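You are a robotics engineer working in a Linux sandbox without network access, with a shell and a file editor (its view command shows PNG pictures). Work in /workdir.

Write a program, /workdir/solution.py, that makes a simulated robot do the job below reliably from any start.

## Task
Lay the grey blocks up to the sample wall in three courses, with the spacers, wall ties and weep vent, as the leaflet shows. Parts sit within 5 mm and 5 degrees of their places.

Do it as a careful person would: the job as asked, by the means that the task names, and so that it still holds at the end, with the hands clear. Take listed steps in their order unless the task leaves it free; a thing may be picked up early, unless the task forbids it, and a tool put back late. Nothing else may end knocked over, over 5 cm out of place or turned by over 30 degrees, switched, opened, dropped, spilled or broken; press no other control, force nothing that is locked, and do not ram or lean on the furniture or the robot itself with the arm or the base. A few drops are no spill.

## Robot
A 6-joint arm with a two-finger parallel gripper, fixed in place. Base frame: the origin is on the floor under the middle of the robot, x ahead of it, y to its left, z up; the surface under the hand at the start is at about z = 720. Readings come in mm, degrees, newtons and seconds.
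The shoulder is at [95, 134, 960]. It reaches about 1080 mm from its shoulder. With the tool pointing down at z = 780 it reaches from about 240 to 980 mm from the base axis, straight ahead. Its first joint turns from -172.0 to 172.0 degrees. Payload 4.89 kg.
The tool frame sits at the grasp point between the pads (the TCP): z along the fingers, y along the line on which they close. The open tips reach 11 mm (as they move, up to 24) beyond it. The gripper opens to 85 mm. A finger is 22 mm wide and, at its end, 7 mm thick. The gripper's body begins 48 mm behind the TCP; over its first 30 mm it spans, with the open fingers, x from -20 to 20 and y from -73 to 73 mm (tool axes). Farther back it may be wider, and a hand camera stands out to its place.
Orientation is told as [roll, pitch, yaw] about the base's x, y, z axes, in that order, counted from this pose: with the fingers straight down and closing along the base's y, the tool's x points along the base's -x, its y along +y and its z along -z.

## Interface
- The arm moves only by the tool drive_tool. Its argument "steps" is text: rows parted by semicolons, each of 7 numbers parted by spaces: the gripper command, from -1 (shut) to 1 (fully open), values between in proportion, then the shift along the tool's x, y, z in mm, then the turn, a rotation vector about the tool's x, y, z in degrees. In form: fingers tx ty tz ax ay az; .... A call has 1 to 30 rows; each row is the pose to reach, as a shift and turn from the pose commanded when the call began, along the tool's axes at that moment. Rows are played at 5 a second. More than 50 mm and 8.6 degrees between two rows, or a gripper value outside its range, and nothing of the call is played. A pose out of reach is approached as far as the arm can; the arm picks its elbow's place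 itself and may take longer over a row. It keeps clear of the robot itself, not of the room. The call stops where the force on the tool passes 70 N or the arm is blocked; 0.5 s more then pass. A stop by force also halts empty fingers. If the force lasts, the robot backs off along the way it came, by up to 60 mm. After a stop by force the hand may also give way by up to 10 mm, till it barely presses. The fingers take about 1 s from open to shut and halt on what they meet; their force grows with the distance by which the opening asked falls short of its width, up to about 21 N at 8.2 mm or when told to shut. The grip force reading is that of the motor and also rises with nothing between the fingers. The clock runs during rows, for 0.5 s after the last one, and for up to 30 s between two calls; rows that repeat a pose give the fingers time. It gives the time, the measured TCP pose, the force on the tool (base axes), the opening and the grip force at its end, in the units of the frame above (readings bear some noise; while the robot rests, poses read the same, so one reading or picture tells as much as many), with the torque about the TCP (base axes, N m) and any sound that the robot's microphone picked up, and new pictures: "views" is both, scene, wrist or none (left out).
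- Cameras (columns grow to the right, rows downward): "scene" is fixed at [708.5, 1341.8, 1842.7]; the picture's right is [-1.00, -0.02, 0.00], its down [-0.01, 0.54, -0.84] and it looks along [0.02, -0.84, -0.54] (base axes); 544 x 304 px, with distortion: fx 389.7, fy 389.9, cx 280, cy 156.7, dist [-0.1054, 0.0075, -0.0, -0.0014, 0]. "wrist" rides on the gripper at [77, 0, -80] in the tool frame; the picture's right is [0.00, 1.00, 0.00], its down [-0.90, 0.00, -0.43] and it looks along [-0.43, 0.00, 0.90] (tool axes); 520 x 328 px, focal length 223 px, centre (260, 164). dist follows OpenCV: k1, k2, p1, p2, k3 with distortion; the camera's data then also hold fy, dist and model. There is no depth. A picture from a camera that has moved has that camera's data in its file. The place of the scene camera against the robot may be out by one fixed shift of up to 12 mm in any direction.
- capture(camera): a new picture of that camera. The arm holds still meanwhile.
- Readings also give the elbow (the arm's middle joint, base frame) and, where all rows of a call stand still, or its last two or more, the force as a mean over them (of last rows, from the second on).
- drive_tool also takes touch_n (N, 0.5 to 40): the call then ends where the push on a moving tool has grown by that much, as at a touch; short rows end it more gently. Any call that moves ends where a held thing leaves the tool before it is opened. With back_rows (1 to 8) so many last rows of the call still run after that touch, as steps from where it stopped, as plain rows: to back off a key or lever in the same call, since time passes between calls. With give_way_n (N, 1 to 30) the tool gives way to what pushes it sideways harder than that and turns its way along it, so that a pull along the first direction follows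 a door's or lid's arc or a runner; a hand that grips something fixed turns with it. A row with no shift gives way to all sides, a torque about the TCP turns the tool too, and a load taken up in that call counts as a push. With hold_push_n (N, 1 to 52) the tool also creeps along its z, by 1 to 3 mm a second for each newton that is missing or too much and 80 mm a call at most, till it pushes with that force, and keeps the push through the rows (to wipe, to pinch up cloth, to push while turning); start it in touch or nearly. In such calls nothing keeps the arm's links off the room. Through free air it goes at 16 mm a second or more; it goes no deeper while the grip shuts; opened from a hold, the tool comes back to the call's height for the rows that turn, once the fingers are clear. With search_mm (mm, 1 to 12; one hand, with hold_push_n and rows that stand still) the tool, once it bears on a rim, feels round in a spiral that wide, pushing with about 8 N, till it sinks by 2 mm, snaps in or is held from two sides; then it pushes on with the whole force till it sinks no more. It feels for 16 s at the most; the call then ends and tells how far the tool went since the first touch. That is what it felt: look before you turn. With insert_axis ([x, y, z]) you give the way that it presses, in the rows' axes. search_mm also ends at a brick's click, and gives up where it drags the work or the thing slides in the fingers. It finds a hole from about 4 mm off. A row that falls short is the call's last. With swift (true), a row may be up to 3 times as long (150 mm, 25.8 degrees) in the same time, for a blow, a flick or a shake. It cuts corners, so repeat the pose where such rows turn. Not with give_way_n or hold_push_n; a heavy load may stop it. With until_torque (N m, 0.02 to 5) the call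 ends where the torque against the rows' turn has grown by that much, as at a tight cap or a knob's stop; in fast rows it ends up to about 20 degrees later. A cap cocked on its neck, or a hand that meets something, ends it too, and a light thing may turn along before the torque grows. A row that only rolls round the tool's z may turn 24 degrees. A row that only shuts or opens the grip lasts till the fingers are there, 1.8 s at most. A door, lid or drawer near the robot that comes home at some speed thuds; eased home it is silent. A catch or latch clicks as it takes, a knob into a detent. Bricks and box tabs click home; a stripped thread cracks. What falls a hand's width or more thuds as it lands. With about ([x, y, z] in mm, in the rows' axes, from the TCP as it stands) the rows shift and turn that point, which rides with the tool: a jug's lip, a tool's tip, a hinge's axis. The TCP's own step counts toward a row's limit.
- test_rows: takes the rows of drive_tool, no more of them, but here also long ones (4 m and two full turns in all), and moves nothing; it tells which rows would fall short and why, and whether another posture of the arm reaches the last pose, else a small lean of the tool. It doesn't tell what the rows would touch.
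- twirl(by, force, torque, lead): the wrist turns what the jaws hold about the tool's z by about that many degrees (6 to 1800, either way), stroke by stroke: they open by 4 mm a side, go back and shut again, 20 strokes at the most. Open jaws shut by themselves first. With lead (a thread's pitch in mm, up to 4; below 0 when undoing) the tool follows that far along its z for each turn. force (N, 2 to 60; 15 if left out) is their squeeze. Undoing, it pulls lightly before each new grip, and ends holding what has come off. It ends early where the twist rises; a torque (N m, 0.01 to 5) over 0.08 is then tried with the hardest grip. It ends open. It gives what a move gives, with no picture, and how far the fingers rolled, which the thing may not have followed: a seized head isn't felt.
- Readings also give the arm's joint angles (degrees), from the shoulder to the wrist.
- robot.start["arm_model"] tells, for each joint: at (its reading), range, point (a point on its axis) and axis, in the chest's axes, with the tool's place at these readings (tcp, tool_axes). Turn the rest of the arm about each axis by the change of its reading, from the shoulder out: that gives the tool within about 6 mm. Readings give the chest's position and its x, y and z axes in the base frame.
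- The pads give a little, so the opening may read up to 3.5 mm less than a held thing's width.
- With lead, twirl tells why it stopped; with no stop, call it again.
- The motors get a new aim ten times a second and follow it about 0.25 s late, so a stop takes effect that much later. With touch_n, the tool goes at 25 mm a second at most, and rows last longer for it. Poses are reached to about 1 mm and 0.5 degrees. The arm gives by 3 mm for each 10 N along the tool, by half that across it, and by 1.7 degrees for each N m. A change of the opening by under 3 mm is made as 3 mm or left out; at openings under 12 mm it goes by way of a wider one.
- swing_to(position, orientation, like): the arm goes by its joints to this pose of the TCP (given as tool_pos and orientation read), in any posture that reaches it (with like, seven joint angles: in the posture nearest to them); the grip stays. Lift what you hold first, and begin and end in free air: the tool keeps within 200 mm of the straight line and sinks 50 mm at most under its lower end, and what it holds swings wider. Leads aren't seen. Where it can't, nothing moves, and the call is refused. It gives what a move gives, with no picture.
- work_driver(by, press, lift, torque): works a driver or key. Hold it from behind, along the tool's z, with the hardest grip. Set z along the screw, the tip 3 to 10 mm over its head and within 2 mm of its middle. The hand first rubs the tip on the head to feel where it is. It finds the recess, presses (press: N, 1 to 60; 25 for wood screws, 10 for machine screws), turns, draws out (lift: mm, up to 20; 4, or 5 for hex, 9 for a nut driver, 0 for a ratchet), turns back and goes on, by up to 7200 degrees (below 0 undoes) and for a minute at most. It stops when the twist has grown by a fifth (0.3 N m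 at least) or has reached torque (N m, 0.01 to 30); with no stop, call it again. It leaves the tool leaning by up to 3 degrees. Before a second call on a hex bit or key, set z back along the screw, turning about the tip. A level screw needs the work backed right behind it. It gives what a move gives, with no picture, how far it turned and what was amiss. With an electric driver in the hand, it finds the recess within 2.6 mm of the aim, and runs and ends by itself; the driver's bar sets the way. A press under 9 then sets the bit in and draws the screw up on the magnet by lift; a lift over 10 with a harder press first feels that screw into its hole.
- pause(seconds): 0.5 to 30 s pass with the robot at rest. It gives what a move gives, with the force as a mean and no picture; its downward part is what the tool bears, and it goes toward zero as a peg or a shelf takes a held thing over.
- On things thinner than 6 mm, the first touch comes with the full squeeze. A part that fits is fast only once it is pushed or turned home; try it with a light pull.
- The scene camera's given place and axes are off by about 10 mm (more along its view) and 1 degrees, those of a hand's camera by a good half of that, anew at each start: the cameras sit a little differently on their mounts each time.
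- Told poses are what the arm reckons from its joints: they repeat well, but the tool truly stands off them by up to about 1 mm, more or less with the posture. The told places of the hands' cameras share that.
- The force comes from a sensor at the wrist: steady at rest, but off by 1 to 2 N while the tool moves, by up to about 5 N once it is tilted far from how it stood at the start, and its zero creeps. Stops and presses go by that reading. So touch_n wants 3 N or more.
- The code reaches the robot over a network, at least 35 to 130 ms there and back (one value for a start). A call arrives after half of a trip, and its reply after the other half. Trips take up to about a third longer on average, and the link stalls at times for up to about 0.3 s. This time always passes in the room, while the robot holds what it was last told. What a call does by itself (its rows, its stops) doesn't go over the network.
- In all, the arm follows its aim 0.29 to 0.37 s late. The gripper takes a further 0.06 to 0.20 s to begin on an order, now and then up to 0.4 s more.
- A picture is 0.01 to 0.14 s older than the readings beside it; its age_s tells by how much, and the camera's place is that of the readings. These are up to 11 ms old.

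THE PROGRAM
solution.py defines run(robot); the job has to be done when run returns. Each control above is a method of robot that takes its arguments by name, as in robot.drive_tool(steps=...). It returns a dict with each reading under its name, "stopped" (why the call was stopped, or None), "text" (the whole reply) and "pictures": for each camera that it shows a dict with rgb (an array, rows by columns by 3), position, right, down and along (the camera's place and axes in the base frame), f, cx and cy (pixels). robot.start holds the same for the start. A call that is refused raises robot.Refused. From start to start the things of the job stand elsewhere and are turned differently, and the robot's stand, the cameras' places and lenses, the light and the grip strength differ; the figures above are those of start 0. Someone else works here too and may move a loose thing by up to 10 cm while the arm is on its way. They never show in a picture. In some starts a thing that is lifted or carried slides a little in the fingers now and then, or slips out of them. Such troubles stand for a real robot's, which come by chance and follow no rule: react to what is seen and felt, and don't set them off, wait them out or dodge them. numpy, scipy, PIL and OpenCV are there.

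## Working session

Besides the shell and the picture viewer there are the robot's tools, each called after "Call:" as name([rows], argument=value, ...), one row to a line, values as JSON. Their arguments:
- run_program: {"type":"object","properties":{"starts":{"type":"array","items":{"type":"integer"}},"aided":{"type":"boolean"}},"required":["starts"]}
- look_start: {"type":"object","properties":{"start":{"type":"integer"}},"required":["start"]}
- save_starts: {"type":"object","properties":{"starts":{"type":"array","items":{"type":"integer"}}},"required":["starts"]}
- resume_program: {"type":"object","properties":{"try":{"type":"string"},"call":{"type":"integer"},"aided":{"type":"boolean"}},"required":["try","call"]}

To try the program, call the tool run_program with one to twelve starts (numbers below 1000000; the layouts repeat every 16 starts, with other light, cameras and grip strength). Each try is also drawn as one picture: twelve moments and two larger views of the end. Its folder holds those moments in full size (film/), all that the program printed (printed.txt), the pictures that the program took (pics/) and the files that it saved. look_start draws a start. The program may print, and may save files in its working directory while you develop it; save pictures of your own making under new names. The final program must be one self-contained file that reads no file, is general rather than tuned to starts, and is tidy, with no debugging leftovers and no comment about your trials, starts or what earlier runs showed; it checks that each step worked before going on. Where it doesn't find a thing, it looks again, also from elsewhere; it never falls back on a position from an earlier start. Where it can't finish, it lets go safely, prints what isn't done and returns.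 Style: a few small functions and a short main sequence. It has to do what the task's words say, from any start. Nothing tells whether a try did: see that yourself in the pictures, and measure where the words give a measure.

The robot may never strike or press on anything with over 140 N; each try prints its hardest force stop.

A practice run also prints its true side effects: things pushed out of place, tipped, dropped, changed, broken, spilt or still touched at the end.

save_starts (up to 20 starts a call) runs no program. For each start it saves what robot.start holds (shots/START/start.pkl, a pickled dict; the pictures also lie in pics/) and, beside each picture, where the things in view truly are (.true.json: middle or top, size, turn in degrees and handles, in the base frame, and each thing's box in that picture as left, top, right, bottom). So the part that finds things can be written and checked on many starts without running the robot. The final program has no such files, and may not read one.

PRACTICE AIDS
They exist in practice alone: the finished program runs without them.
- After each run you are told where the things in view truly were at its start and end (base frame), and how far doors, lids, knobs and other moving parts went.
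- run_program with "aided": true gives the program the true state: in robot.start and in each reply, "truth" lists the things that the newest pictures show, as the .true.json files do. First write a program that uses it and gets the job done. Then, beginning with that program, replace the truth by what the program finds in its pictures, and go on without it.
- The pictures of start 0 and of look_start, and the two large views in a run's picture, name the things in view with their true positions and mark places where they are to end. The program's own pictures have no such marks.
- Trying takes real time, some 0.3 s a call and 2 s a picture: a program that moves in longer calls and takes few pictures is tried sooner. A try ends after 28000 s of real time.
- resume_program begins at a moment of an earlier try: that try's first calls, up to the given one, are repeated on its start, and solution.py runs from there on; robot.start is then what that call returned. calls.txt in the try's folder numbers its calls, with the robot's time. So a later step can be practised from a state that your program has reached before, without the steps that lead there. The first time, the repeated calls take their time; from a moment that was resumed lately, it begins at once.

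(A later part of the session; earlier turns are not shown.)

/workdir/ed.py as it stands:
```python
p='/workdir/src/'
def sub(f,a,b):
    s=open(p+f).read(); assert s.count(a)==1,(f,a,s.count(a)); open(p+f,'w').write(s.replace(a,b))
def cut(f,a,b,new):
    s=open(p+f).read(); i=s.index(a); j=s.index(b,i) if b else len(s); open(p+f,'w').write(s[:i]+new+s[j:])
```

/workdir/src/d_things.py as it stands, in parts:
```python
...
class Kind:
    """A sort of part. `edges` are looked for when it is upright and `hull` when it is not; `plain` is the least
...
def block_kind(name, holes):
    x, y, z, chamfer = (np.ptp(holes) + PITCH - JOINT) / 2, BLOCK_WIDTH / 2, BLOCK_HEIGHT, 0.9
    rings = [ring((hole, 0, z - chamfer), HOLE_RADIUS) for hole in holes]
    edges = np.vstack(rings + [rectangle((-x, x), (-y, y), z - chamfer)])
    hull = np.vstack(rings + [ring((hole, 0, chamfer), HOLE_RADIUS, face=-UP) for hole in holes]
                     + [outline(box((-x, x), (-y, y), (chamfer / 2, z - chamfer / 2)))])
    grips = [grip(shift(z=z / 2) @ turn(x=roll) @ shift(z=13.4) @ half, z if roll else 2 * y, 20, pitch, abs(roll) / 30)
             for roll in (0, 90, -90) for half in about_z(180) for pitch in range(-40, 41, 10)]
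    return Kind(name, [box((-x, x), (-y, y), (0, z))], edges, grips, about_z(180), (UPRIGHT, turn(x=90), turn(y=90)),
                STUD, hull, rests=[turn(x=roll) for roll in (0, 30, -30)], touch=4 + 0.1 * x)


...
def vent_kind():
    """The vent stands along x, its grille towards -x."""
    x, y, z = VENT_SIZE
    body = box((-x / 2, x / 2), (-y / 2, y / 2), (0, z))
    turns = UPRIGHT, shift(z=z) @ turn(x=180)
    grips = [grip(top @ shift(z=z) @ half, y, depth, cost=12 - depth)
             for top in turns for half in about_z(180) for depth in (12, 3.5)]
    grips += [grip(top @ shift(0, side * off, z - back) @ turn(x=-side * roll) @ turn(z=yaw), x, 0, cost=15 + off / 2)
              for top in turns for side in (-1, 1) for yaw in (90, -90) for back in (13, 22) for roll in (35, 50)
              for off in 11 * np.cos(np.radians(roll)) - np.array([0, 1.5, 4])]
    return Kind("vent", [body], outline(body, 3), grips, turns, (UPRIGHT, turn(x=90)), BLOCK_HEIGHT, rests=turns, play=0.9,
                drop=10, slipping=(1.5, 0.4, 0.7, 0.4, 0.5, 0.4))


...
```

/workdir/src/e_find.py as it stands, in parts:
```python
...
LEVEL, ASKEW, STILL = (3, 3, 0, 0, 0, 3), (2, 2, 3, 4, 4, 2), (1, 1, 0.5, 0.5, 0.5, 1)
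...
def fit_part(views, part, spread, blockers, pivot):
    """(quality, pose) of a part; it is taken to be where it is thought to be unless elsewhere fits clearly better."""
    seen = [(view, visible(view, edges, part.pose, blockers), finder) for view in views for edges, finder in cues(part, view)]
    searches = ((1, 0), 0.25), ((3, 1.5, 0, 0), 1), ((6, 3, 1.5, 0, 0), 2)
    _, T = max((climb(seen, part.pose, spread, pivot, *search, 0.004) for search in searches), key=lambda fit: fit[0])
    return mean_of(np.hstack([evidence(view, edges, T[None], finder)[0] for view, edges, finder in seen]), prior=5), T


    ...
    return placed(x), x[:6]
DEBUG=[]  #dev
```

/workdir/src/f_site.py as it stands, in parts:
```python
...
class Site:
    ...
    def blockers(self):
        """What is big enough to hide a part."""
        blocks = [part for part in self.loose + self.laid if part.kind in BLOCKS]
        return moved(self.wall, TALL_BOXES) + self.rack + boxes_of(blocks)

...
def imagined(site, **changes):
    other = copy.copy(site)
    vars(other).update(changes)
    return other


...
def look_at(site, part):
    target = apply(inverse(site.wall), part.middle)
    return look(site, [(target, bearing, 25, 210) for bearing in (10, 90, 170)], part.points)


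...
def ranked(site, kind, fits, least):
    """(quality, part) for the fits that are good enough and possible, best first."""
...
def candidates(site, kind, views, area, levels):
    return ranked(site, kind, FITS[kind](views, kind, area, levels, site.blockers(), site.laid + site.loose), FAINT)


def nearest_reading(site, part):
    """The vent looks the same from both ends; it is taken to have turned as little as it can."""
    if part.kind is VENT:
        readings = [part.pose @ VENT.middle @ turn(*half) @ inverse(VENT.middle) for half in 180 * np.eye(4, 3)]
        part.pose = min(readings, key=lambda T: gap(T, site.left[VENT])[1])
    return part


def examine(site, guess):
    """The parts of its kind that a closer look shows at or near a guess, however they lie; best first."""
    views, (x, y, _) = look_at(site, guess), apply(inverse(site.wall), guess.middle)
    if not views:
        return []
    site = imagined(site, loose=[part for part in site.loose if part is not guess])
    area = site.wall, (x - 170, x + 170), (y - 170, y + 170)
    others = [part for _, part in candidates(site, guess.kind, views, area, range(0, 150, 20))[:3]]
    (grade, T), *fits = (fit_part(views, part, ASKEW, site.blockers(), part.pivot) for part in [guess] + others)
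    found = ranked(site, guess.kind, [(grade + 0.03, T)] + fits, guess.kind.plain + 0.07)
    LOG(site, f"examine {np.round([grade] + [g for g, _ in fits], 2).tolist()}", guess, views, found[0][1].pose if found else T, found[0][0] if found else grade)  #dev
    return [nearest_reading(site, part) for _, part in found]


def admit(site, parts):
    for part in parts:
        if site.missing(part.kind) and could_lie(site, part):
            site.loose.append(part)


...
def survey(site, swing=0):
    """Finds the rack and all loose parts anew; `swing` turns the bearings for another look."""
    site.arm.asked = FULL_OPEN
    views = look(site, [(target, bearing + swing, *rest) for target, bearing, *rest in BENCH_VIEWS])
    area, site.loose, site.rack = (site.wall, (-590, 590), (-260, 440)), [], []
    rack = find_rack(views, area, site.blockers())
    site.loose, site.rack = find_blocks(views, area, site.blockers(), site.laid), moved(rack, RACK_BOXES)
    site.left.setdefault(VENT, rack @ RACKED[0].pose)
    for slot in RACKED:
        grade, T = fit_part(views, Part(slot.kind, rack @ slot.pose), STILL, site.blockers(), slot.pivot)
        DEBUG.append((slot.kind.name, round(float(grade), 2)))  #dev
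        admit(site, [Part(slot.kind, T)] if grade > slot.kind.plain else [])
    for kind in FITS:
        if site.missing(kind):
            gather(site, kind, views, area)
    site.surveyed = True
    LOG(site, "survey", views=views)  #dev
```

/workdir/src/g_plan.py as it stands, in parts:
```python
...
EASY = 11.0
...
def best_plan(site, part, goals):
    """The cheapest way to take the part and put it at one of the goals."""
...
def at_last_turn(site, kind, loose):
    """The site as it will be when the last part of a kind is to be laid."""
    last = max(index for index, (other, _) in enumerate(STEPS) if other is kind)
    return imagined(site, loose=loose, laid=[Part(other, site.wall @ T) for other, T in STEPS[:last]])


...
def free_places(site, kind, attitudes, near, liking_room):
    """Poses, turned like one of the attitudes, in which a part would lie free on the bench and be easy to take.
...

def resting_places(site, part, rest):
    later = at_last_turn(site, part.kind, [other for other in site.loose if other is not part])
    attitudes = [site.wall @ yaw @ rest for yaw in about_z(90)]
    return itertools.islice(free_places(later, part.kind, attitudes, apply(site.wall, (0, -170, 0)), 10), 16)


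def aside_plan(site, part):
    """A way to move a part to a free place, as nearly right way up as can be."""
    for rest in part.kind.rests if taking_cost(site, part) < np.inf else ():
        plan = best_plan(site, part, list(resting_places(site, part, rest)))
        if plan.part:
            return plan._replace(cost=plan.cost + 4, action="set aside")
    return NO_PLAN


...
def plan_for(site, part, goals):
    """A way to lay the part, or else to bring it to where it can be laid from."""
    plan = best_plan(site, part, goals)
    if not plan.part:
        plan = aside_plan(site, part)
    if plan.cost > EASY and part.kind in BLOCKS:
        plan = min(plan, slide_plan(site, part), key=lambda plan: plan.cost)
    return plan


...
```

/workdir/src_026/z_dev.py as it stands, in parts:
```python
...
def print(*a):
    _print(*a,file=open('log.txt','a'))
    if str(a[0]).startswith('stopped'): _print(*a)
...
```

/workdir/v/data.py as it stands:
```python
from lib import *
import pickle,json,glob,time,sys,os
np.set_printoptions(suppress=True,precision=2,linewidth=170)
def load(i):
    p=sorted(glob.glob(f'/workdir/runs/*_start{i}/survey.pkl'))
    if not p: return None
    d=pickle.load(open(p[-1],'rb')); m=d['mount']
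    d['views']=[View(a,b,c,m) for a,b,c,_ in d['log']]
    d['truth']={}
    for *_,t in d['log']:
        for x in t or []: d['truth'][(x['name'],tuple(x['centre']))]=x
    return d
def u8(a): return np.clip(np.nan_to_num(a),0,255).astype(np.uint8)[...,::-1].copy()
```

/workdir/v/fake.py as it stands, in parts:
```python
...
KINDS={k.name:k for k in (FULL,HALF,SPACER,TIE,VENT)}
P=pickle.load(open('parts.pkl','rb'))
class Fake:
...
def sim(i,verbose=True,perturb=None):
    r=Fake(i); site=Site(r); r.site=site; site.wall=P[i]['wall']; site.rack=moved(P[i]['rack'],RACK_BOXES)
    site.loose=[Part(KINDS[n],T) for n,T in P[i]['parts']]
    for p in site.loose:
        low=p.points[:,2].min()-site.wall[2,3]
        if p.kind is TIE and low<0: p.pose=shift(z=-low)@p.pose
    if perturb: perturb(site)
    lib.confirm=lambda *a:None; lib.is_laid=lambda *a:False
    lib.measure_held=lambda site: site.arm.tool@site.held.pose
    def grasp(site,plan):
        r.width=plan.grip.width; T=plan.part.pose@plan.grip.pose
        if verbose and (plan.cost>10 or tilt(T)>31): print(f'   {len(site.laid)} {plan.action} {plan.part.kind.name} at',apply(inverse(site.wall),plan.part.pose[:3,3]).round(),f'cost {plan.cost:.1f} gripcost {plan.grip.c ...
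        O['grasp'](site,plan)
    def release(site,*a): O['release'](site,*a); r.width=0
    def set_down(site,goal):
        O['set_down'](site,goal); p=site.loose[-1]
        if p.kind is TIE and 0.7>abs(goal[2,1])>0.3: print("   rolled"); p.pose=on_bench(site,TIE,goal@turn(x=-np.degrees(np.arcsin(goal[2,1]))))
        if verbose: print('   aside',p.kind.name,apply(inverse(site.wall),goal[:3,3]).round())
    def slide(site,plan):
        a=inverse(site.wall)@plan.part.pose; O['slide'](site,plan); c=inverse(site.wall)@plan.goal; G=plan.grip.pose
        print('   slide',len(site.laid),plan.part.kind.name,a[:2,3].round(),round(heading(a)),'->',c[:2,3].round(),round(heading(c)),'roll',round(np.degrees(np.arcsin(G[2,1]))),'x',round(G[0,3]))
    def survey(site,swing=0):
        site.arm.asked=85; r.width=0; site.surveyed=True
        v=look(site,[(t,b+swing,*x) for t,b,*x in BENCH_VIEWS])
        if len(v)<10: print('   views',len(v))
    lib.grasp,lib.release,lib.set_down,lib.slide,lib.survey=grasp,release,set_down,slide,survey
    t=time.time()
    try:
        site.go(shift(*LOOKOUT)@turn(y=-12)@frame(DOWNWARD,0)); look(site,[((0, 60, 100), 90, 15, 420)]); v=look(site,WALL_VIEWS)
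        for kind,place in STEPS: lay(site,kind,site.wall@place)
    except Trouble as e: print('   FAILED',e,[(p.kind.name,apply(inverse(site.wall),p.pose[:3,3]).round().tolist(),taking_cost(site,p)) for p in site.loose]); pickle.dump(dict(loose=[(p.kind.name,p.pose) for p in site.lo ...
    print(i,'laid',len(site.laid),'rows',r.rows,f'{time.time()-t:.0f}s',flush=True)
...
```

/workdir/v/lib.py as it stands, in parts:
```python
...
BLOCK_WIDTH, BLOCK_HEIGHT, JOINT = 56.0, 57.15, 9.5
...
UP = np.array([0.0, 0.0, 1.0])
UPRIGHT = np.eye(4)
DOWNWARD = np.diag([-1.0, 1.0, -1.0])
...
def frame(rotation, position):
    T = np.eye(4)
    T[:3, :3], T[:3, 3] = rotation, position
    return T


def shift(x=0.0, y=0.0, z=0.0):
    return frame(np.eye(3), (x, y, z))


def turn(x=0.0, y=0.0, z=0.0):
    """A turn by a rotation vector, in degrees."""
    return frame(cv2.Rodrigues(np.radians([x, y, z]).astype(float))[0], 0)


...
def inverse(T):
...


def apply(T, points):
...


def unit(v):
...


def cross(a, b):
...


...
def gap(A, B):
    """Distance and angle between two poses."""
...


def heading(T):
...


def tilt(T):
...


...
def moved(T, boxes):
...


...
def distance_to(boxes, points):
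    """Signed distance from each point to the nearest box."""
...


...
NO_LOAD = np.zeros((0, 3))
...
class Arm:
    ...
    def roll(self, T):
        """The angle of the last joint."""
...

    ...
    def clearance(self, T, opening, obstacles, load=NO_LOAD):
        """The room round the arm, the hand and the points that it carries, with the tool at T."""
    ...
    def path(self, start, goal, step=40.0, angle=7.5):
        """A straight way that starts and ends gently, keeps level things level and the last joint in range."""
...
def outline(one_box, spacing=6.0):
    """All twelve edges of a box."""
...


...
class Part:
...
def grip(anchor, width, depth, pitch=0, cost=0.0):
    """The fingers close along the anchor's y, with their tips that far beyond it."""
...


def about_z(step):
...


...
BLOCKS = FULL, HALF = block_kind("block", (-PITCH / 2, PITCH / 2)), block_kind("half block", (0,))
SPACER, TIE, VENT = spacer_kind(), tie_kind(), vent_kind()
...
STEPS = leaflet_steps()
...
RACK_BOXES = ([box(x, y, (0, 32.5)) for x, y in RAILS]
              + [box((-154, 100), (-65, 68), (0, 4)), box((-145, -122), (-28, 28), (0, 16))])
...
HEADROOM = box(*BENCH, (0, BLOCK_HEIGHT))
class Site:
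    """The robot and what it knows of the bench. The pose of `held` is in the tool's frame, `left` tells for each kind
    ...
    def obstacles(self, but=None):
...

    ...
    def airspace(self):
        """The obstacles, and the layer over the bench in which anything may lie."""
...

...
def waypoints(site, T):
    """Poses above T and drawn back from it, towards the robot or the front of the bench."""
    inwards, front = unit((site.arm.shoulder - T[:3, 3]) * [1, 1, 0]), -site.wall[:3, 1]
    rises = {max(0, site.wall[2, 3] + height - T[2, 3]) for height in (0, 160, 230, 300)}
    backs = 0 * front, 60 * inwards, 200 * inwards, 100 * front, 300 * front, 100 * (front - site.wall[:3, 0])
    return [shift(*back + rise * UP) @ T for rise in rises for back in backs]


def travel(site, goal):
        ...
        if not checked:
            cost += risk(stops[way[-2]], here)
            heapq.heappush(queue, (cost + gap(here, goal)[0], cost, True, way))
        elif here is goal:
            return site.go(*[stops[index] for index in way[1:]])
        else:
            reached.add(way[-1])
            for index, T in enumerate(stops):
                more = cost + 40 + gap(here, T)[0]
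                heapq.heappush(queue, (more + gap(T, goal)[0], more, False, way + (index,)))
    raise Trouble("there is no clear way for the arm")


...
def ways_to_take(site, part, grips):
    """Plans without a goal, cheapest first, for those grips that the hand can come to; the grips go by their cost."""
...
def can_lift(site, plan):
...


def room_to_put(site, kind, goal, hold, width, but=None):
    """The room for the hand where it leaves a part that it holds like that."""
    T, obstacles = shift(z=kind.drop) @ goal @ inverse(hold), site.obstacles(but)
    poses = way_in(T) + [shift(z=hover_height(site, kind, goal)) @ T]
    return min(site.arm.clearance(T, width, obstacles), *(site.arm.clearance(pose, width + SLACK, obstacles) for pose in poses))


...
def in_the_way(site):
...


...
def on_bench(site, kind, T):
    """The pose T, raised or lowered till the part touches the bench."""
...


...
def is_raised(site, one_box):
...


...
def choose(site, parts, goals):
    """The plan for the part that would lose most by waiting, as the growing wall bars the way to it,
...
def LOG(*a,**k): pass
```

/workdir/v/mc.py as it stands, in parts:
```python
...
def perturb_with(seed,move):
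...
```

```bash
cd /workdir && python3 - <<'EOF'
from ed import *
cut('f_site.py','def examine(site, guess):','def admit(site, parts):','''def examine(site, guess):
    """A list with the part of its kind that a closer look shows best at or near a guess, however it lies, if any."""
    views, (x, y, _) = look_at(site, guess), apply(inverse(site.wall), guess.middle)
    if not views:
        return []
    least = guess.kind.plain * (1.15 if guess in site.loose else 1.5)
    site = imagined(site, loose=[part for part in site.loose if part is not guess])
    found = candidates(site, guess.kind, views, (site.wall, (x - 170, x + 170), (y - 170, y + 170)), range(0, 150, 20))
    others = [part for _, part in found if np.linalg.norm(part.middle - guess.middle) < 135][:3]
    (grade, T), *fits = (fit_part(views, part, ASKEW, site.blockers(), part.pivot) for part in [guess] + others)
    found = ranked(site, guess.kind, [(grade + 0.02, T)] + fits, least)
    LOG(site, f"examine {np.round([grade] + [g for g, _ in fits], 2).tolist()}", guess, views, found[0][1].pose if found else T, found[0][0] if found else grade)  #dev
    return [nearest_reading(site, part) for _, part in found[:1]]


''')
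sub('e_find.py','DEBUG=[]  #dev\n','')
sub('f_site.py','        DEBUG.append((slot.kind.name, round(float(grade), 2)))  #dev\n','')
EOF
./build.sh dev && cd v && python3 - <<'EOF'
s=open('fake.py').read()
s=s.replace("lib.confirm=lambda *a:None; lib.is_laid=lambda *a:False","lib.confirm=lambda *a:None; lib.is_laid=lambda *a:False\n    def examine(site,g):\n        if len(look_at(site,g))<3: print('   few close views')\n        return [g]\n    lib.examine=examine")
s=s.replace("site.arm.asked=85; r.width=0; site.surveyed=True","site.arm.asked=85; r.width=0; site.surveyed=True; site.left.setdefault(VENT,[p for p in site.loose if p.kind is VENT][0].pose) if not site.laid else 0")
s=s.replace("lib.grasp,lib.release","lib.print=print; lib.grasp,lib.release")
open('fake.py','w').write(s)
EOF
(OMP_NUM_THREADS=1 python3 mc.py 1 0 > m1.txt 2>&1 &); OMP_NUM_THREADS=1 timeout 570 python3 mc.py 2 1 > m2.txt 2>&1; grep -v "^   aside\|cost 1[0-4]" m1.txt | cut -c1-170; echo; grep -v "^   aside\|cost 1[0-4]" m2.txt | cut -c1-170
```

```text
1565 ../solution.py
   slide 1 block [-376.  244.] 0 -> [-360.  160.] 0 roll 20 x 83
   slide 10 half block [316. 287.] 83 -> [330. 250.] 83 roll 20 x 17
   16 lay tie at [245.  98.  33.] cost 22.4 gripcost 15.0 open 14 tilt 21
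0 laid 19 rows 1882 42s
1 laid 19 rows 1932 34s
   8 lay tie at [350. 195.  34.] cost 17.3 gripcost 15.0 open 31 tilt 17
   16 lay tie at [492. 138.  47.] cost 15.1 gripcost 7.0 open 63 tilt 11
2 laid 19 rows 2049 37s
   slide 1 block [-338.  269.] 117 -> [-330.  190.] 117 roll 0 x -90
3 laid 19 rows 1787 31s
   slide 1 block [-362.  230.] 177 -> [-420.   70.] 177 roll 23 x -64
4 laid 19 rows 1770 25s
   slide 0 block [-308.  233.] 142 -> [-330.  190.] 142 roll 13 x 34
5 laid 19 rows 1902 31s
   15 lay spacer at [247. 216.   0.] cost 16.1 gripcost 4.4 open 59 tilt 22
   16 lay tie at [442. 134.  36.] cost 18.2 gripcost 15.0 open 21 tilt 4
   slide 17 block [-346. -114.] 1 -> [-270. -170.] 1 roll 0 x 83
6 laid 19 rows 1829 45s
   slide 1 block [-299.  273.] 78 -> [-330.  190.] 78 roll 0 x -84
   slide 1 block [-437.  262.] 98 -> [-450.  130.] 98 roll 1 x -89
7 laid 19 rows 1896 31s
   slide 0 block [-317.  220.] 175 -> [-360.  160.] 150 roll 16 x -14
   15 lay spacer at [236. 219.   0.] cost 22.7 gripcost 8.8 open 76 tilt 44
8 laid 19 rows 1939 26s
9 laid 19 rows 1743 26s
   few close views
   16 set aside tie at [552. 223.  20.] cost 31.7 gripcost 22.4 open 31 tilt 22
looking again: there is no clear way for the arm
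looking again: there is no clear way for the arm
looking again: there is no clear way for the arm
looking again: there is no clear way for the arm
looking again: there is no clear way for the arm
looking again: there is no clear way for the arm
    !! out of reach
    !! out of reach
looking again: there is no clear way for the arm
    !! out of reach
    !! out of reach
    !! out of reach
    !! out of reach
    !! out of reach
    !! out of reach
looking again: there is no clear way for the arm
    !! out of reach
    !! out of reach
    !! out of reach
    !! out of reach
    !! out of reach
    !! out of reach
looking again: there is no clear way for the arm
    !! out of reach
    !! out of reach
    !! out of reach
    !! out of reach
    !! out of reach
    !! out of reach
looking again: there is no clear way for the arm
    !! out of reach
    !! out of reach
    !! out of reach
    !! out of reach
    !! out of reach
    !! out of reach
looking again: there is no clear way for the arm
    !! out of reach
    !! out of reach
    !! out of reach
    !! out of reach
    !! out of reach
    !! out of reach
looking again: there is no clear way for the arm
   FAILED the tie could not be laid [('block', [-436.0, -156.0, 0.0], np.float64(0.0)), ('block', [411.0, -143.0, 0.0], np.float64(9.0))]
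10 laid 16 rows 1703 71s
   slide 1 block [-368.  227.] 59 -> [-360.  130.] 59 roll 19 x -83
11 laid 19 rows 1754 22s
   slide 0 block [-349.  274.] 41 -> [-360.  220.] 41 roll -7 x -73
13 laid 19 rows 1889 22s
   slide 0 block [-337.  212.] 8 -> [-390.  160.] -17 roll 9 x 43
14 laid 19 rows 1897 23s

   moved spacer [-266. -158.    0.] -> [-185. -117.    0.]
   slide 1 block [-376.  243.] 0 -> [-360.  160.] 0 roll 18 x 83
   slide 10 half block [315. 286.] 83 -> [330. 250.] 83 roll 23 x -8
   16 lay tie at [246.  96.  33.] cost 22.6 gripcost 15.0 open 14 tilt 21
0 laid 19 rows 1901 38s
   moved spacer [ 256. -130.    0.] -> [ 201. -137.    0.]
1 laid 19 rows 1862 34s
   moved spacer [-76. -53.   0.] -> [ -27. -109.    0.]
   8 lay tie at [348. 195.  34.] cost 17.3 gripcost 15.0 open 31 tilt 17
   16 lay tie at [491. 138.  47.] cost 15.3 gripcost 7.0 open 63 tilt 11
2 laid 19 rows 1930 35s
   moved spacer [ -93. -149.    0.] -> [-101.  -86.    0.]
   slide 1 block [-337.  268.] 117 -> [-330.  160.] 117 roll -1 x -89
3 laid 19 rows 1777 30s
   moved spacer [-190. -122.    0.] -> [-246. -147.    0.]
   slide 1 block [-363.  231.] 176 -> [-420.   70.] 176 roll 23 x -62
4 laid 19 rows 1834 26s
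   moved spacer [-36. -55.   0.] -> [ 18. -85.   0.]
   slide 0 block [-309.  233.] 144 -> [-330.  190.] 144 roll 14 x 28
5 laid 19 rows 1851 31s
   moved spacer [ 67. -78.   0.] -> [  32. -133.    0.]
   15 lay spacer at [248. 216.   0.] cost 15.9 gripcost 4.4 open 59 tilt 22
   16 lay tie at [442. 134.  36.] cost 18.2 gripcost 15.0 open 21 tilt 4
   slide 17 block [-345. -116.] 1 -> [-270. -170.] 1 roll 0 x 80
6 laid 19 rows 1832 46s
   moved spacer [225. -69.   0.] -> [300. -93.   0.]
   slide 1 block [-300.  275.] 78 -> [-330.  190.] 78 roll 2 x -83
   slide 1 block [-439.  261.] 100 -> [-450.  130.] 100 roll 0 x -89
7 laid 19 rows 1862 32s
   moved spacer [  43. -158.    0.] -> [ -42. -108.    0.]
   slide 1 block [-318.  222.] 175 -> [-360.  130.] 175 roll 18 x -13
   15 lay spacer at [235. 218.   0.] cost 21.8 gripcost 8.8 open 76 tilt 44
8 laid 19 rows 1852 23s
   moved spacer [-114. -133.    0.] -> [-78. -83.   0.]
9 laid 19 rows 1797 26s
   moved spacer [-62. -86.   0.] -> [-137.  -89.    0.]
   few close views
   16 set aside tie at [550. 222.  20.] cost 31.8 gripcost 22.4 open 31 tilt 22
looking again: there is no clear way for the arm
looking again: there is no clear way for the arm
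looking again: there is no clear way for the arm
looking again: there is no clear way for the arm
looking again: there is no clear way for the arm
looking again: there is no clear way for the arm
    !! out of reach
    !! out of reach
looking again: there is no clear way for the arm
    !! out of reach
    !! out of reach
    !! out of reach
    !! out of reach
    !! out of reach
    !! out of reach
looking again: there is no clear way for the arm
    !! out of reach
    !! out of reach
    !! out of reach
    !! out of reach
    !! out of reach
    !! out of reach
looking again: there is no clear way for the arm
    !! out of reach
    !! out of reach
    !! out of reach
    !! out of reach
    !! out of reach
    !! out of reach
looking again: there is no clear way for the arm
    !! out of reach
    !! out of reach
    !! out of reach
    !! out of reach
    !! out of reach
    !! out of reach
looking again: there is no clear way for the arm
    !! out of reach
    !! out of reach
    !! out of reach
    !! out of reach
    !! out of reach
    !! out of reach
looking again: there is no clear way for the arm
   FAILED the tie could not be laid [('block', [-422.0, -37.0, 0.0], np.float64(0.0)), ('block', [411.0, -144.0, 0.0], np.float64(9.0))]
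10 laid 16 rows 1685 63s
   moved spacer [ 135. -156.    0.] -> [ 192. -194.    0.]
   slide 1 block [-368.  226.] 59 -> [-360.  100.] 59 roll 19 x -84
   15 lay spacer at [-239.  156.    0.] cost 15.8 gripcost 4.4 open 66 tilt 22
11 laid 19 rows 1762 24s
   moved spacer [-128.  -50.    0.] -> [-161. -118.    0.]
   slide 0 block [-350.  274.] 41 -> [-360.  220.] 41 roll 7 x -83
13 laid 19 rows 1894 20s
   moved block [-340.  212.    0.] -> [-406.  278.    0.]
looking again: the block cannot be taken where it lies
looking again: the block cannot be taken where it lies
looking again: the block cannot be taken where it lies
looking again: the block cannot be taken where it lies
looking again: the block cannot be taken where it lies
looking again: the block cannot be taken where it lies
looking again: the block cannot be taken where it lies
looking again: the block cannot be taken where it lies
looking again: the block cannot be taken where it lies
looking again: the block cannot be taken where it lies
looking again: the block cannot be taken where it lies
looking again: the block cannot be taken where it lies
   FAILED the block could not be laid [('block', [-406.0, 278.0, 0.0], inf)]
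14 laid 18 rows 2931 33s
   moved spacer [-233.  -70.    0.] -> [-178. -104.    0.]
   slide 0 block [-318.  226.] 162 -> [-330.  190.] 137 roll 11 x -6
   slide 1 block [-486.  135.] 88 -> [-390.  130.] 88 roll -10 x -87
15 laid 19 rows 1882 32s
```

```bash
cd /workdir/v && cat > t34.py <<'EOF'
from mc import *
T0=lib.travel
def travel(site,goal):
    try: T0(site,goal)
    except Trouble:
        W=inverse(site.wall); arm=site.arm; ob=site.airspace(); load=site.held.points if site.held else NO_LOAD
        for name,T in (('start',arm.tool),('goal',goal)):
            print(name,(W@T)[:3,3],(W@T)[:3,2],(W@T)[:3,0],'roll',arm.roll(T),'room',arm.clearance(T,round(arm.asked),ob,load),arm.clearance(T,round(arm.asked),ob),arm.asked)
            print('   wp',[round(arm.clearance(U,round(arm.asked),ob,load),0) for U in waypoints(site,T)])
        for U in waypoints(site,arm.tool):
            r=[arm.clearance(P,round(arm.asked),ob,load) for P in arm.path(arm.tool,U,15,5)]; r2=[arm.clearance(P,round(arm.asked),ob,load) for P in arm.path(U,goal,15,5)]
            print((W@U)[:3,3].round(),round(min(r),1),round(min(r2),1),np.argmin(r2),len(r2))
        sys.exit()
lib.travel=travel
sim(10,True,perturb_with(110,0))
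EOF
python3 t34.py 2>&1 | cut -c1-220
```

```text
   0 set aside tie at [237.  50.  33.] cost 10.8 gripcost 6.0 open 63 tilt 5
   aside tie [-108. -140.   32.]
   few close views
   16 set aside tie at [552. 223.  20.] cost 31.7 gripcost 22.4 open 31 tilt 22
start [525.02 226.86 124.77] [ 0.38 -0.05 -0.92] [-0.91  0.14 -0.38] roll 56.64416233905294 room 15.20172119140625 24.757720947265625 0.0
   wp [np.float64(15.0), np.float64(17.0), np.float64(17.0), np.float64(17.0), -inf, np.float64(17.0), np.float64(15.0), np.float64(51.0), np.float64(122.0), np.float64(35.0), -inf, np.float64(122.0), np.float64(15.0), n
goal [-254.96 -208.47   98.31] [-0.01  1.   -0.05] [-0.27 -0.05 -0.96] roll 19.022144132737047 room 12.849987030029297 20.17411994934082 0.0
   wp [np.float64(13.0), np.float64(13.0), -inf, -inf, -inf, -inf, -inf, -inf, -inf, -inf, -inf, -inf, np.float64(79.0), -inf, -inf, -inf, -inf, -inf, np.float64(49.0), np.float64(75.0), -inf, -inf, -inf, -inf]
[525. 227. 125.] 15.2 -inf 35 62
[489. 179. 125.] 16.9 -inf 30 58
[407.  66. 125.] 16.9 -inf 20 50
[525. 127. 125.] 15.2 -inf 28 59
[525. -73. 125.] -inf -inf 0 55
[425. 127. 125.] 16.9 -inf 25 53
[525. 227. 230.] 15.2 -inf 34 63
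[489. 179. 230.] 17.2 -inf 29 59
[407.  66. 230.] 18.9 -inf 20 51
[525. 127. 230.] 15.2 -inf 27 60
[525. -73. 230.] -inf -inf 0 56
[425. 127. 230.] 19.4 -inf 24 54
[525. 227. 160.] 15.2 -inf 34 62
[489. 179. 160.] 18.8 -inf 30 59
[407.  66. 160.] 18.2 -inf 20 50
[525. 127. 160.] 15.2 -inf 27 59
[525. -73. 160.] -inf -inf 0 55
[425. 127. 160.] 18.7 -inf 24 53
[525. 227. 300.] 15.2 -inf 34 64
[489. 179. 300.] 16.6 -inf 30 60
[407.  66. 300.] 18.5 -inf 21 52
[525. 127. 300.] 15.2 -inf 28 61
[525. -73. 300.] -inf -inf 0 57
[425. 127. 300.] 18.3 -inf 25 55
```

```bash
cd /workdir && python3 - <<'EOF'
from ed import *
sub('f_site.py','''    """Poses above T and drawn back from it, towards the robot or the front of the bench."""''','''    """Poses above T and drawn back from it, towards the robot or the front of the bench; some with the tool upright."""''')
sub('f_site.py','''    return [shift(*back + rise * UP) @ T for rise in rises for back in backs]
''','''    upright = frame(turn(*tilt(T) * unit(cross(UP, T[:3, 2])))[:3, :3] @ T[:3, :3], T[:3, 3])
    return ([shift(*back + rise * UP) @ T for rise in rises for back in backs]
            + [shift(*back + max(rises) * UP) @ upright for back in backs[::2]])
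''')
sub('f_site.py','''                more = cost + 40 + gap(here, T)[0]
''','''                more = cost + 40 + gap(here, T)[0] + 5 * max(0, tilt(here) - max(tilt(T), 0) if T is not goal else 0)
''')
sub('f_site.py','''                more = cost + 40 + gap(here, T)[0] + 5 * max(0, tilt(here) - max(tilt(T), 0) if T is not goal else 0)
''','''                more = cost + 40 + gap(here, T)[0] + 5 * abs(tilt(here) - tilt(T))
''')
sub('g_plan.py','''    T, obstacles = shift(z=kind.drop) @ goal @ inverse(hold), site.obstacles(but)
''','''    T, obstacles = shift(z=kind.drop) @ goal @ inverse(hold), site.obstacles(but)
    if T[2, 2] > -0.33:
        return -np.inf
''')
EOF
./build.sh dev && cd v && python3 - <<'EOF'
from lib import *
T=turn(x=25,y=10)@frame(DOWNWARD,0)
print(tilt(T),tilt(frame(turn(*tilt(T) * unit(cross(UP, T[:3, 2])))[:3, :3] @ T[:3, :3], T[:3, 3])))
EOF
OMP_NUM_THREADS=1 python3 mc.py 1 0 10 0 2| cut -c1-170
```

```text
1569 ../solution.py
26.925824035672527 8.537736462515939e-07
   0 set aside tie at [237.  50.  33.] cost 10.8 gripcost 6.0 open 63 tilt 5
   aside tie [-108. -140.   32.]
   few close views
   16 set aside tie at [552. 223.  20.] cost 27.5 gripcost 15.0 open 14 tilt 30
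   aside tie [ 35. -95.  18.]
   16 lay tie at [ 35. -95.  18.] cost 21.4 gripcost 15.0 open 31 tilt 45
   18 lay block at [ 411. -143.    0.] cost 10.2 gripcost 6.0 open 82 tilt 30
10 laid 19 rows 2047 49s
   aside spacer [ 450. -170.    0.]
   1 slide block at [-376.  244.    0.] cost 14.9 gripcost 12.2 open 85 tilt 20
   slide 1 block [-376.  244.] 0 -> [-360.  160.] 0 roll 20 x 83
   7 lay tie at [249.  21.  33.] cost 12.9 gripcost 6.0 open 63 tilt 21
   8 lay tie at [393. 302.  32.] cost 13.4 gripcost 6.0 open 63 tilt 21
   10 slide half block at [316. 287.   0.] cost 17.2 gripcost 12.5 open 80 tilt 21
   slide 10 half block [316. 287.] 83 -> [330. 250.] 83 roll 20 x 17
   16 lay tie at [245.  98.  33.] cost 22.4 gripcost 15.0 open 14 tilt 21
0 laid 19 rows 1882 32s
   aside tie [-108. -170.   32.]
   aside spacer [  60. -170.    0.]
   aside spacer [ -90. -110.    0.]
   8 lay tie at [350. 195.  34.] cost 17.3 gripcost 15.0 open 31 tilt 17
   16 lay tie at [492. 138.  47.] cost 15.1 gripcost 7.0 open 63 tilt 11
   18 lay block at [-388.  217.    0.] cost 10.2 gripcost 6.0 open 82 tilt 30
2 laid 19 rows 2049 31s
```

```bash
cd /workdir/v && python3 - <<'EOF'
s=open('fake.py').read()
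s=s.replace("""        if verbose: print('   aside',""","""        if p.kind in BLOCKS and 0.7>abs(goal[2,1])>0.3: print("   rolled"); p.pose=on_bench(site,p.kind,goal@turn(x=-np.degrees(np.arcsin(goal[2,1]))))
        if verbose: print('   aside',""")
open('fake.py','w').write(s)
EOF
cat > mc2.py <<'EOF'
# planner on parts that lie in odd ways
from fake import *
def trial(i,seed,kind,lie):
    g=np.random.default_rng(seed); r=Fake(i); site=Site(r); site.wall=P[i]['wall']; site.rack=moved(P[i]['rack'],RACK_BOXES)
    site.loose=[Part(KINDS[n],T) for n,T in P[i]['parts']]
    step=g.choice([k for k,(q,_) in enumerate(STEPS) if q is kind])
    for q,T in STEPS[:step+1]:
        c=[p for p in site.loose if p.kind is q]; site.loose.remove(c[g.integers(len(c))])
    site.laid=[Part(q,site.wall@T) for q,T in STEPS[:step]]; site.loose=[p for p in site.loose if p.kind is not kind and p not in in_the_way(site)]
    for _ in range(1000):
        p=Part(kind,on_bench(site,kind,site.wall@shift(g.uniform(-450,500),g.uniform(-190,260))@turn(z=g.uniform(0,360))@lie))
        raised=[b for b in site.obstacles() if is_raised(site,b)]; pts=np.vstack([p.points,p.points*[1,1,0]+[0,0,site.wall[2,3]+2]])
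        if distance_to(raised,pts).min()>3 and distance_to(moved(site.wall,[HEADROOM]),p.points*[1,1,0]+[0,0,site.wall[2,3]+28]).max()<-5: break
    site.loose.append(p); W=inverse(site.wall); out=f'{i} {kind.name} step {step} at {apply(W,p.middle).round()[:2]} gap {distance_to(raised,pts).min():.0f}:'; t=time.time()
    for k in range(5):
        goals=[site.wall@STEPS[step][1]@s for s in kind.turns]
        pl=choose(site,[p],goals)
        if not pl.part: out+=' NONE'; break
        out+=f' {pl.action}{"" if pl.part is p else "("+pl.part.kind.name+")"} c{pl.cost:.0f} w{pl.grip.width:.0f} t{tilt(pl.part.pose@pl.grip.pose):.0f}'
        if pl.action=='lay': out+=f'>{tilt(pl.goal@pl.grip.pose):.0f}'; break
        if pl.action=='set aside': out+=f'>{tilt(pl.goal@pl.grip.pose):.0f}'
        G=pl.goal
        if 0.7>abs(G[2,1])>0.3 and pl.part.kind is not VENT: G=on_bench(site,pl.part.kind,G@turn(x=-np.degrees(np.arcsin(G[2,1]))))
        pl.part.pose=G
    else: out+=' LOOP'
    print(out,f'{time.time()-t:.0f}s',flush=True)
if __name__=='__main__':
    kind=KINDS[sys.argv[1]]; lie=eval(sys.argv[2]); n=int(sys.argv[3]); L=sorted(P)
    for k in range(n): trial(L[k%len(L)],k+1000,kind,lie)
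EOF
export OMP_NUM_THREADS=1; (timeout 550 python3 mc2.py "half block" "turn(x=90)" 8 > m1.txt 2>&1; timeout 300 python3 mc2.py "half block" "turn(y=90)" 4 >> m1.txt 2>&1; timeout 300 python3 mc2.py "block" "turn(x=90)" 6 >> m1.txt 2>&1 ) & (timeout 280 python3 mc2.py vent "turn(x=90)" 10 > m2.txt 2>&1; timeout 200 python3 mc2.py spacer "turn(y=44)" 10 >> m2.txt 2>&1;  timeout 100 python3 mc2.py spacer "turn(y=90)" 4 >> m2.txt 2>&1); wait; cat m1.txt m2.txt | cut -c1-200
```

```text
0 half block step 10 at [-295.  267.] gap 7: set aside(block) c7 w56 t10>10 NONE 1s
1 half block step 11 at [ 172. -162.] gap 13: set aside c12 w57 t0>60 lay c0 w56 t0>0 2s
2 half block step 11 at [-285. -120.] gap 7: set aside(block) c4 w56 t0>0 set aside c12 w57 t0>60 lay c0 w56 t0>0 4s
3 half block step 10 at [ 243. -110.] gap 11: set aside c12 w57 t0>60 lay c0 w56 t0>0 2s
4 half block step 11 at [ -57. -103.] gap 6: set aside(spacer) c4 w50 t0>0 set aside(spacer) c11 w50 t22>22 NONE 4s
5 half block step 10 at [299. 213.] gap 14: set aside(tie) c5 w37 t3>16 set aside(spacer) c6 w50 t0>0 NONE 7s
6 half block step 11 at [-450.  -32.] gap 11: set aside c11 w57 t0>60 lay c0 w56 t0>0 2s
7 half block step 10 at [-406.  206.] gap 73: set aside(block) c4 w56 t0>0 NONE 3s
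0 half block step 10 at [371. 201.] gap 4: set aside(tie) c24 w37 t14>15 NONE 2s
1 half block step 11 at [ 165. -122.] gap 28: slide c18 w56 t58 lay c18 w56 t50>40 4s
2 half block step 11 at [-257. -160.] gap 26: lay c13 w56 t60>30 2s
3 half block step 10 at [239. -70.] gap 16: lay c14 w56 t60>30 2s
0 block step 1 at [ 449. -112.] gap 16: set aside c12 w57 t0>60 lay c0 w56 t0>0 3s
1 block step 18 at [-284. -128.] gap 21: set aside c12 w57 t0>60 lay c0 w56 t0>0 4s
2 block step 17 at [336. -35.] gap 7: set aside c12 w57 t0>60 lay c0 w56 t0>0 4s
3 block step 1 at [-338.  110.] gap 41: NONE 3s
4 block step 17 at [-245. -143.] gap 81: set aside c12 w57 t0>60 lay c0 w56 t0>0 3s
5 block step 9 at [-316.  152.] gap 32: set aside c12 w57 t0>60 lay c0 w56 t0>0 2s
0 vent step 2 at [ 83. -98.] gap 18: set aside c33 w68 t40>50 lay c1 w7 t0>0 1s
1 vent step 2 at [-356.  250.] gap 20: set aside(block) c14 w56 t30>30 set aside(block) c7 w56 t10>10 set aside(spacer) c4 w50 t0>0 set aside(block) c7 w56 t10>10 set aside(block) c7 w56 t10>10 LOOP 4
2 vent step 2 at [ 146. -182.] gap 9: set aside c33 w68 t40>50 lay c1 w7 t0>0 1s
3 vent step 2 at [ 108. -136.] gap 12: set aside(spacer) c4 w50 t0>0 set aside(spacer) c11 w50 t22>22 set aside(spacer) c11 w50 t22>22 set aside(spacer) c4 w50 t0>0 set aside(block) c5 w56 t0>0 LOOP 5
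4 vent step 2 at [-305. -105.] gap 21: set aside(block) c4 w56 t0>0 set aside c33 w68 t40>50 lay c1 w7 t0>0 1s
5 vent step 2 at [370. 233.] gap 19: set aside(tie) c5 w37 t1>16 set aside(tie) c5 w37 t3>16 set aside(tie) c11 w37 t1>16 NONE 1s
6 vent step 2 at [ 442. -135.] gap 24: set aside(half block) c4 w56 t0>0 set aside(tie) c7 w37 t15>16 set aside(half block) c4 w56 t0>0 set aside(half block) c4 w56 t0>0 set aside(half block) c4 w56 t
7 vent step 2 at [-299.   -2.] gap 10: set aside(spacer) c4 w50 t0>0 set aside(spacer) c4 w50 t0>0 set aside(spacer) c4 w50 t0>0 set aside(spacer) c4 w50 t0>0 set aside(spacer) c4 w50 t0>0 LOOP 1s
8 vent step 2 at [-406.  -47.] gap 26: slide(block) c12 w56 t0 set aside c33 w68 t40>50 lay c1 w7 t0>0 3s
9 vent step 2 at [ 404. -165.] gap 41: set aside c33 w68 t40>50 set aside c4 w7 t0>0 set aside c4 w7 t0>0 set aside c4 w7 t0>0 set aside c4 w7 t0>0 LOOP 3s
0 spacer step 4 at [-252.   60.] gap 14: lay c22 w50 t14>44 0s
1 spacer step 15 at [-323.  240.] gap 59: lay c11 w50 t24>22 0s
2 spacer step 12 at [-265. -147.] gap 32: lay c4 w50 t44>0 0s
3 spacer step 5 at [230. -82.] gap 26: lay c15 w50 t0>44 0s
4 spacer step 13 at [ 88. -78.] gap 19: lay c4 w50 t44>0 0s
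5 spacer step 6 at [350. 261.] gap 69: lay c12 w50 t0>44 0s
6 spacer step 12 at [-368.    7.] gap 17: lay c4 w50 t44>0 0s
7 spacer step 3 at [ 150. -108.] gap 48: lay c4 w50 t44>0 0s
8 spacer step 5 at [ -73. -167.] gap 109: lay c4 w50 t44>0 0s
9 spacer step 13 at [  31. -167.] gap 107: lay c8 w50 t22>22 0s
0 spacer step 4 at [-250.   65.] gap 12: set aside(block) c7 w56 t10>10 set aside(block) c4 w56 t0>0 NONE 0s
1 spacer step 15 at [-323.  234.] gap 59: NONE 0s
2 spacer step 12 at [-262. -152.] gap 34: lay c17 w50 t46>44 0s
3 spacer step 5 at [233. -78.] gap 22: set aside(half block) c6 w56 t0>0 lay c21 w50 t46>44 0s
```

```bash
cd /workdir && python3 - <<'EOF'
from ed import *
sub('d_things.py','''STUD, hull, rests=[turn(x=roll) for roll in (0, 30, -30)], touch=4 + 0.1 * x)''','''STUD, hull, rests=[turn(x=roll) for roll in (0, 30, -30, 90, -90)], touch=4 + 0.1 * x)''')
sub('d_things.py','''    return Kind("vent", [body], outline(body, 3), grips, turns, (UPRIGHT, turn(x=90)), BLOCK_HEIGHT, rests=turns, play=0.9,
                drop=10, slipping=(1.5, 0.4, 0.7, 0.4, 0.5, 0.4))''','''    flat = turn(x=90), turn(x=-90)
    grips += [grip(shift(z=z / 2) @ inverse(lie) @ turn(z=yaw), width, depth, pitch, 20 - depth)
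              for lie in flat for yaw, width in ((0, z), (180, z), (90, x), (-90, x))
              for pitch, depth in ((0, 1.5), (20, -2), (-20, -2))]
    return Kind("vent", [body], outline(body, 3), grips, turns, (UPRIGHT, flat[0]), BLOCK_HEIGHT, rests=turns + flat, play=0.9,
                drop=10, slipping=(1.5, 0.4, 0.7, 0.4, 0.5, 0.4))''')
sub('g_plan.py','''    if plan.cost > EASY and part.kind in BLOCKS:''','''    if plan.cost > EASY and part.kind in BLOCKS and tilt(part.pose) < 5:''')
EOF
./build.sh dev; cd v; cat >> mc2.py <<'EOF'
EOF
sed -i 's/    print(out,f.{time.time()-t:.0f}s.,flush=True)/&\n    return site,p,goals/' mc2.py
export OMP_NUM_THREADS=1; (timeout 550 python3 mc2.py "half block" "turn(x=90)" 8 > m1.txt 2>&1;  timeout 300 python3 mc2.py "block" "turn(x=90)" 6 >> m1.txt 2>&1 ) & (timeout 280 python3 mc2.py vent "turn(x=90)" 10 > m2.txt 2>&1); wait; cat m1.txt m2.txt | cut -c1-200
```

```text
1573 ../solution.py
0 half block step 10 at [-295.  267.] gap 7: set aside(block) c7 w56 t10>10 NONE 0s
1 half block step 11 at [ 172. -162.] gap 13: set aside c12 w57 t0>60 lay c0 w56 t0>0 2s
2 half block step 11 at [-285. -120.] gap 7: set aside(block) c4 w56 t0>0 set aside c12 w57 t0>60 lay c0 w56 t0>0 2s
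3 half block step 10 at [ 243. -110.] gap 11: set aside c12 w57 t0>60 lay c0 w56 t0>0 2s
4 half block step 11 at [ -57. -103.] gap 6: set aside(spacer) c4 w50 t0>0 set aside(spacer) c11 w50 t22>22 NONE 1s
5 half block step 10 at [299. 213.] gap 14: set aside c11 w57 t10>10 set aside c11 w57 t0>60 lay c0 w56 t0>0 4s
6 half block step 11 at [-450.  -32.] gap 11: set aside c11 w57 t0>60 lay c0 w56 t0>0 1s
7 half block step 10 at [-406.  206.] gap 73: set aside c17 w57 t30>30 set aside c12 w57 t0>60 lay c0 w56 t0>0 3s
0 block step 1 at [ 449. -112.] gap 16: set aside c12 w57 t0>60 lay c0 w56 t0>0 2s
1 block step 18 at [-284. -128.] gap 21: set aside c12 w57 t0>60 lay c0 w56 t0>0 2s
2 block step 17 at [336. -35.] gap 7: set aside c12 w57 t0>60 lay c0 w56 t0>0 2s
3 block step 1 at [-338.  110.] gap 41: set aside c11 w57 t10>10 set aside c12 w57 t0>60 lay c0 w56 t0>0 4s
4 block step 17 at [-245. -143.] gap 81: set aside c12 w57 t0>60 lay c0 w56 t0>0 2s
5 block step 9 at [-316.  152.] gap 32: set aside c12 w57 t0>60 lay c0 w56 t0>0 1s
0 vent step 2 at [ 83. -98.] gap 18: set aside c33 w68 t40>50 lay c1 w7 t0>0 1s
1 vent step 2 at [-356.  250.] gap 20: set aside(block) c14 w56 t30>30 set aside(block) c7 w56 t10>10 set aside(spacer) c4 w50 t0>0 set aside(block) c7 w56 t10>10 set aside(block) c7 w56 t10>10 LOOP 6
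2 vent step 2 at [ 146. -182.] gap 9: set aside c33 w68 t40>50 lay c1 w7 t0>0 1s
3 vent step 2 at [ 108. -136.] gap 12: set aside c29 w68 t0>0 set aside c36 w68 t40>50 lay c1 w7 t0>0 3s
4 vent step 2 at [-305. -105.] gap 21: set aside c41 w68 t20>70 lay c1 w7 t0>0 1s
5 vent step 2 at [370. 233.] gap 19: set aside c41 w68 t20>70 lay c1 w7 t0>0 0s
6 vent step 2 at [ 442. -135.] gap 24: set aside c41 w68 t20>70 lay c1 w7 t0>0 1s
7 vent step 2 at [-299.   -2.] gap 10: set aside c41 w68 t20>70 lay c1 w7 t0>0 1s
8 vent step 2 at [-406.  -47.] gap 26: set aside c41 w68 t20>70 lay c1 w7 t0>0 0s
9 vent step 2 at [ 404. -165.] gap 41: set aside c33 w68 t40>50 set aside c4 w7 t0>0 set aside c4 w7 t0>0 set aside c4 w7 t0>0 set aside c4 w7 t0>0 LOOP 5s
```

```bash
cd /workdir/v && cat > t35.py <<'EOF'
from mc2 import *
s,p,goals=trial(4,1004,HALF,turn(x=90)); W=inverse(s.wall)
print([(q.kind.name,apply(W,q.middle).round()[:2].tolist()) for q in s.loose], heading(W@p.pose))
print([(round(pl.cost,1),can_lift(s,pl)) for pl in ways_to_take(s,p,p.kind.grips)][:10])
s,p,goals=trial(9,1009,VENT,turn(x=90)); W=inverse(s.wall)
print(W@p.pose)
for pl in list(ways_to_take(s,p,p.kind.grips))[:6]:
    print(pl.cost,can_lift(s,pl),[room_to_put(s,VENT,g,inverse(pl.grip.pose),7,p) for g in goals],[round(s.arm.roll(g@pl.grip.pose)) for g in goals])
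print([(q.kind.name,apply(W,q.middle).round()[:2].tolist()) for q in s.loose])
EOF
python3 t35.py | cut -c1-400
```

```text
4 half block step 11 at [ -57. -103.] gap 6: set aside(spacer) c4 w50 t0>0 set aside(spacer) c11 w50 t22>22 NONE 1s
[('block', [-361.0, 24.0]), ('block', [-361.0, 231.0]), ('spacer', [-253.0, 132.0]), ('spacer', [-270.0, -170.0]), ('spacer', [210.0, -170.0]), ('spacer', [-66.0, -103.0]), ('tie', [504.0, 177.0]), ('half block', [-57.0, -103.0])] -71.901893331652
[]
9 vent step 2 at [ 404. -165.] gap 41: set aside c33 w68 t40>50 set aside c4 w7 t0>0 set aside c4 w7 t0>0 set aside c4 w7 t0>0 set aside c4 w7 t0>0 LOOP 5s
[[  -0.    1.    0.  -30.]
 [  -1.   -0.    0. -110.]
 [   0.    0.    1.    0.]
 [   0.    0.    0.    1.]]
0.0 True [-inf, -inf] [-178, -2]
1.6666666666666667 True [-inf, -inf] [-178, -2]
2.8333333333333335 True [-inf, -inf] [-178, -2]
8.5 True [-inf, -inf] [-178, -2]
10.166666666666666 True [-inf, -inf] [-178, -2]
11.333333333333334 True [-inf, -inf] [-178, -2]
[('block', [-316.0, 179.0]), ('block', [-397.0, 24.0]), ('block', [-496.0, 182.0]), ('half block', [484.0, -62.0]), ('half block', [339.0, -44.0]), ('spacer', [189.0, -132.0]), ('spacer', [273.0, -134.0]), ('spacer', [227.0, -47.0]), ('spacer', [-273.0, -67.0]), ('spacer', [101.0, -127.0]), ('spacer', [2.0, -194.0]), ('spacer', [-115.0, -132.0]), ('tie', [495.0, 106.0]), ('tie', [425.0, 106.0]), (
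```

```bash
cd /workdir && python3 - <<'EOF'
from ed import *
cut('g_plan.py','def resting_places(site, part, rest):','def aside_plan(','''def resting_places(site, part, rest):
    """Free places for a part; if it is to lie right way up, places from which it can still be laid at its last turn."""
    kind, later = part.kind, at_last_turn(site, part.kind, [other for other in site.loose if other is not part])
    places = free_places(later, kind, [site.wall @ yaw @ rest for yaw in about_z(90)], apply(site.wall, (0, -170, 0)), 10)
    goals = [site.wall @ STEPS[len(later.laid)][1] @ same for same in kind.turns]
    return list(itertools.islice((T for T in places if not any(rest is one for one in kind.rests[:1] + kind.turns)
                                  or best_plan(later, Part(kind, T), goals).part), 16))


''')
sub('g_plan.py','''(T for T in places if not any(rest is one for one in kind.rests[:1] + kind.turns)
                                  or best_plan(later, Part(kind, T), goals).part), 16))''','''(T for T in places if is_turned or best_plan(later, Part(kind, T), goals).part), 16))''')
sub('g_plan.py','''    goals = [site.wall @ STEPS[len(later.laid)][1] @ same for same in kind.turns]
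''','''    goals = [site.wall @ STEPS[len(later.laid)][1] @ same for same in kind.turns]
    is_turned = all(gap(rest, one)[1] > 20 for one in kind.turns)
''')
sub('g_plan.py','list(resting_places(site, part, rest)))','resting_places(site, part, rest))')
EOF
./build.sh dev; cd v; export OMP_NUM_THREADS=1; (python3 mc2.py vent "turn(x=90)" 10 | cut -c1-200; python3 mc2.py tie "turn(x=90)" 6 | cut -c1-200;python3 mc2.py tie "turn(x=180)" 6 | cut -c1-200) > m2.txt 2>&1 &  timeout 570 python3 mc.py 3 0 > m1.txt 2>&1; wait; cat m2.txt; grep  "laid\|look\|FAIL" m1.txt | cut -c1-170
```

```text
1576 ../solution.py
0 vent step 2 at [ 83. -98.] gap 18: set aside c33 w68 t40>50 lay c1 w7 t0>0 2s
1 vent step 2 at [-356.  250.] gap 20: set aside(block) c14 w56 t30>30 set aside(block) c7 w56 t10>10 set aside(spacer) c4 w50 t0>0 set aside(block) c7 w56 t10>10 set aside(block) c7 w56 t10>10 LOOP 1
2 vent step 2 at [ 146. -182.] gap 9: set aside c33 w68 t40>50 lay c1 w7 t0>0 3s
3 vent step 2 at [ 108. -136.] gap 12: set aside c29 w68 t0>0 set aside c36 w68 t40>50 lay c1 w7 t0>0 3s
4 vent step 2 at [-305. -105.] gap 21: set aside c41 w68 t20>70 lay c1 w7 t0>0 1s
5 vent step 2 at [370. 233.] gap 19: set aside c41 w68 t20>70 lay c1 w7 t0>0 1s
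6 vent step 2 at [ 442. -135.] gap 24: set aside c41 w68 t20>70 lay c1 w7 t0>0 1s
7 vent step 2 at [-299.   -2.] gap 10: set aside c41 w68 t20>70 lay c1 w7 t0>0 1s
8 vent step 2 at [-406.  -47.] gap 26: set aside c41 w68 t20>70 lay c1 w7 t0>0 1s
9 vent step 2 at [ 404. -165.] gap 41: set aside c33 w68 t40>50 lay c1 w7 t0>0 2s
0 tie step 7 at [  56. -149.] gap 25: lay c21 w5 t45>45 0s
1 tie step 16 at [-324.  298.] gap 52: NONE 0s
2 tie step 8 at [-226. -171.] gap 30: lay c23 w5 t60>30 1s
3 tie step 7 at [-331.  289.] gap 75: NONE 0s
4 tie step 16 at [ 115. -100.] gap 25: lay c21 w5 t30>60 0s
5 tie step 8 at [-309.  207.] gap 50: set aside c29 w5 t26>71 lay c3 w37 t16>0 2s
0 tie step 7 at [  61. -148.] gap 34: set aside c40 w5 t22>68 lay c22 w5 t45>45 9s
1 tie step 16 at [-329.  298.] gap 66: NONE 0s
2 tie step 8 at [  44. -136.] gap 9: set aside c38 w5 t45>60 set aside c24 w5 t30>61 lay c3 w37 t16>0 13s
3 tie step 7 at [-335.  290.] gap 62: NONE 0s
4 tie step 16 at [ 116. -105.] gap 39: set aside c38 w5 t45>60 lay c21 w5 t45>45 10s
5 tie step 8 at [-314.  205.] gap 62: set aside c39 w5 t22>22 set aside c37 w5 t45>45 lay c23 w5 t60>30 24s
0 laid 19 rows 1918 51s
1 laid 19 rows 1845 44s
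2 laid 19 rows 2140 83s
3 laid 19 rows 1804 40s
4 laid 19 rows 1753 25s
5 laid 19 rows 1940 47s
6 laid 19 rows 1797 39s
7 laid 19 rows 1805 28s
8 laid 19 rows 1906 29s
9 laid 19 rows 1780 25s
10 laid 19 rows 2053 57s
11 laid 19 rows 1821 26s
13 laid 19 rows 1978 55s
```

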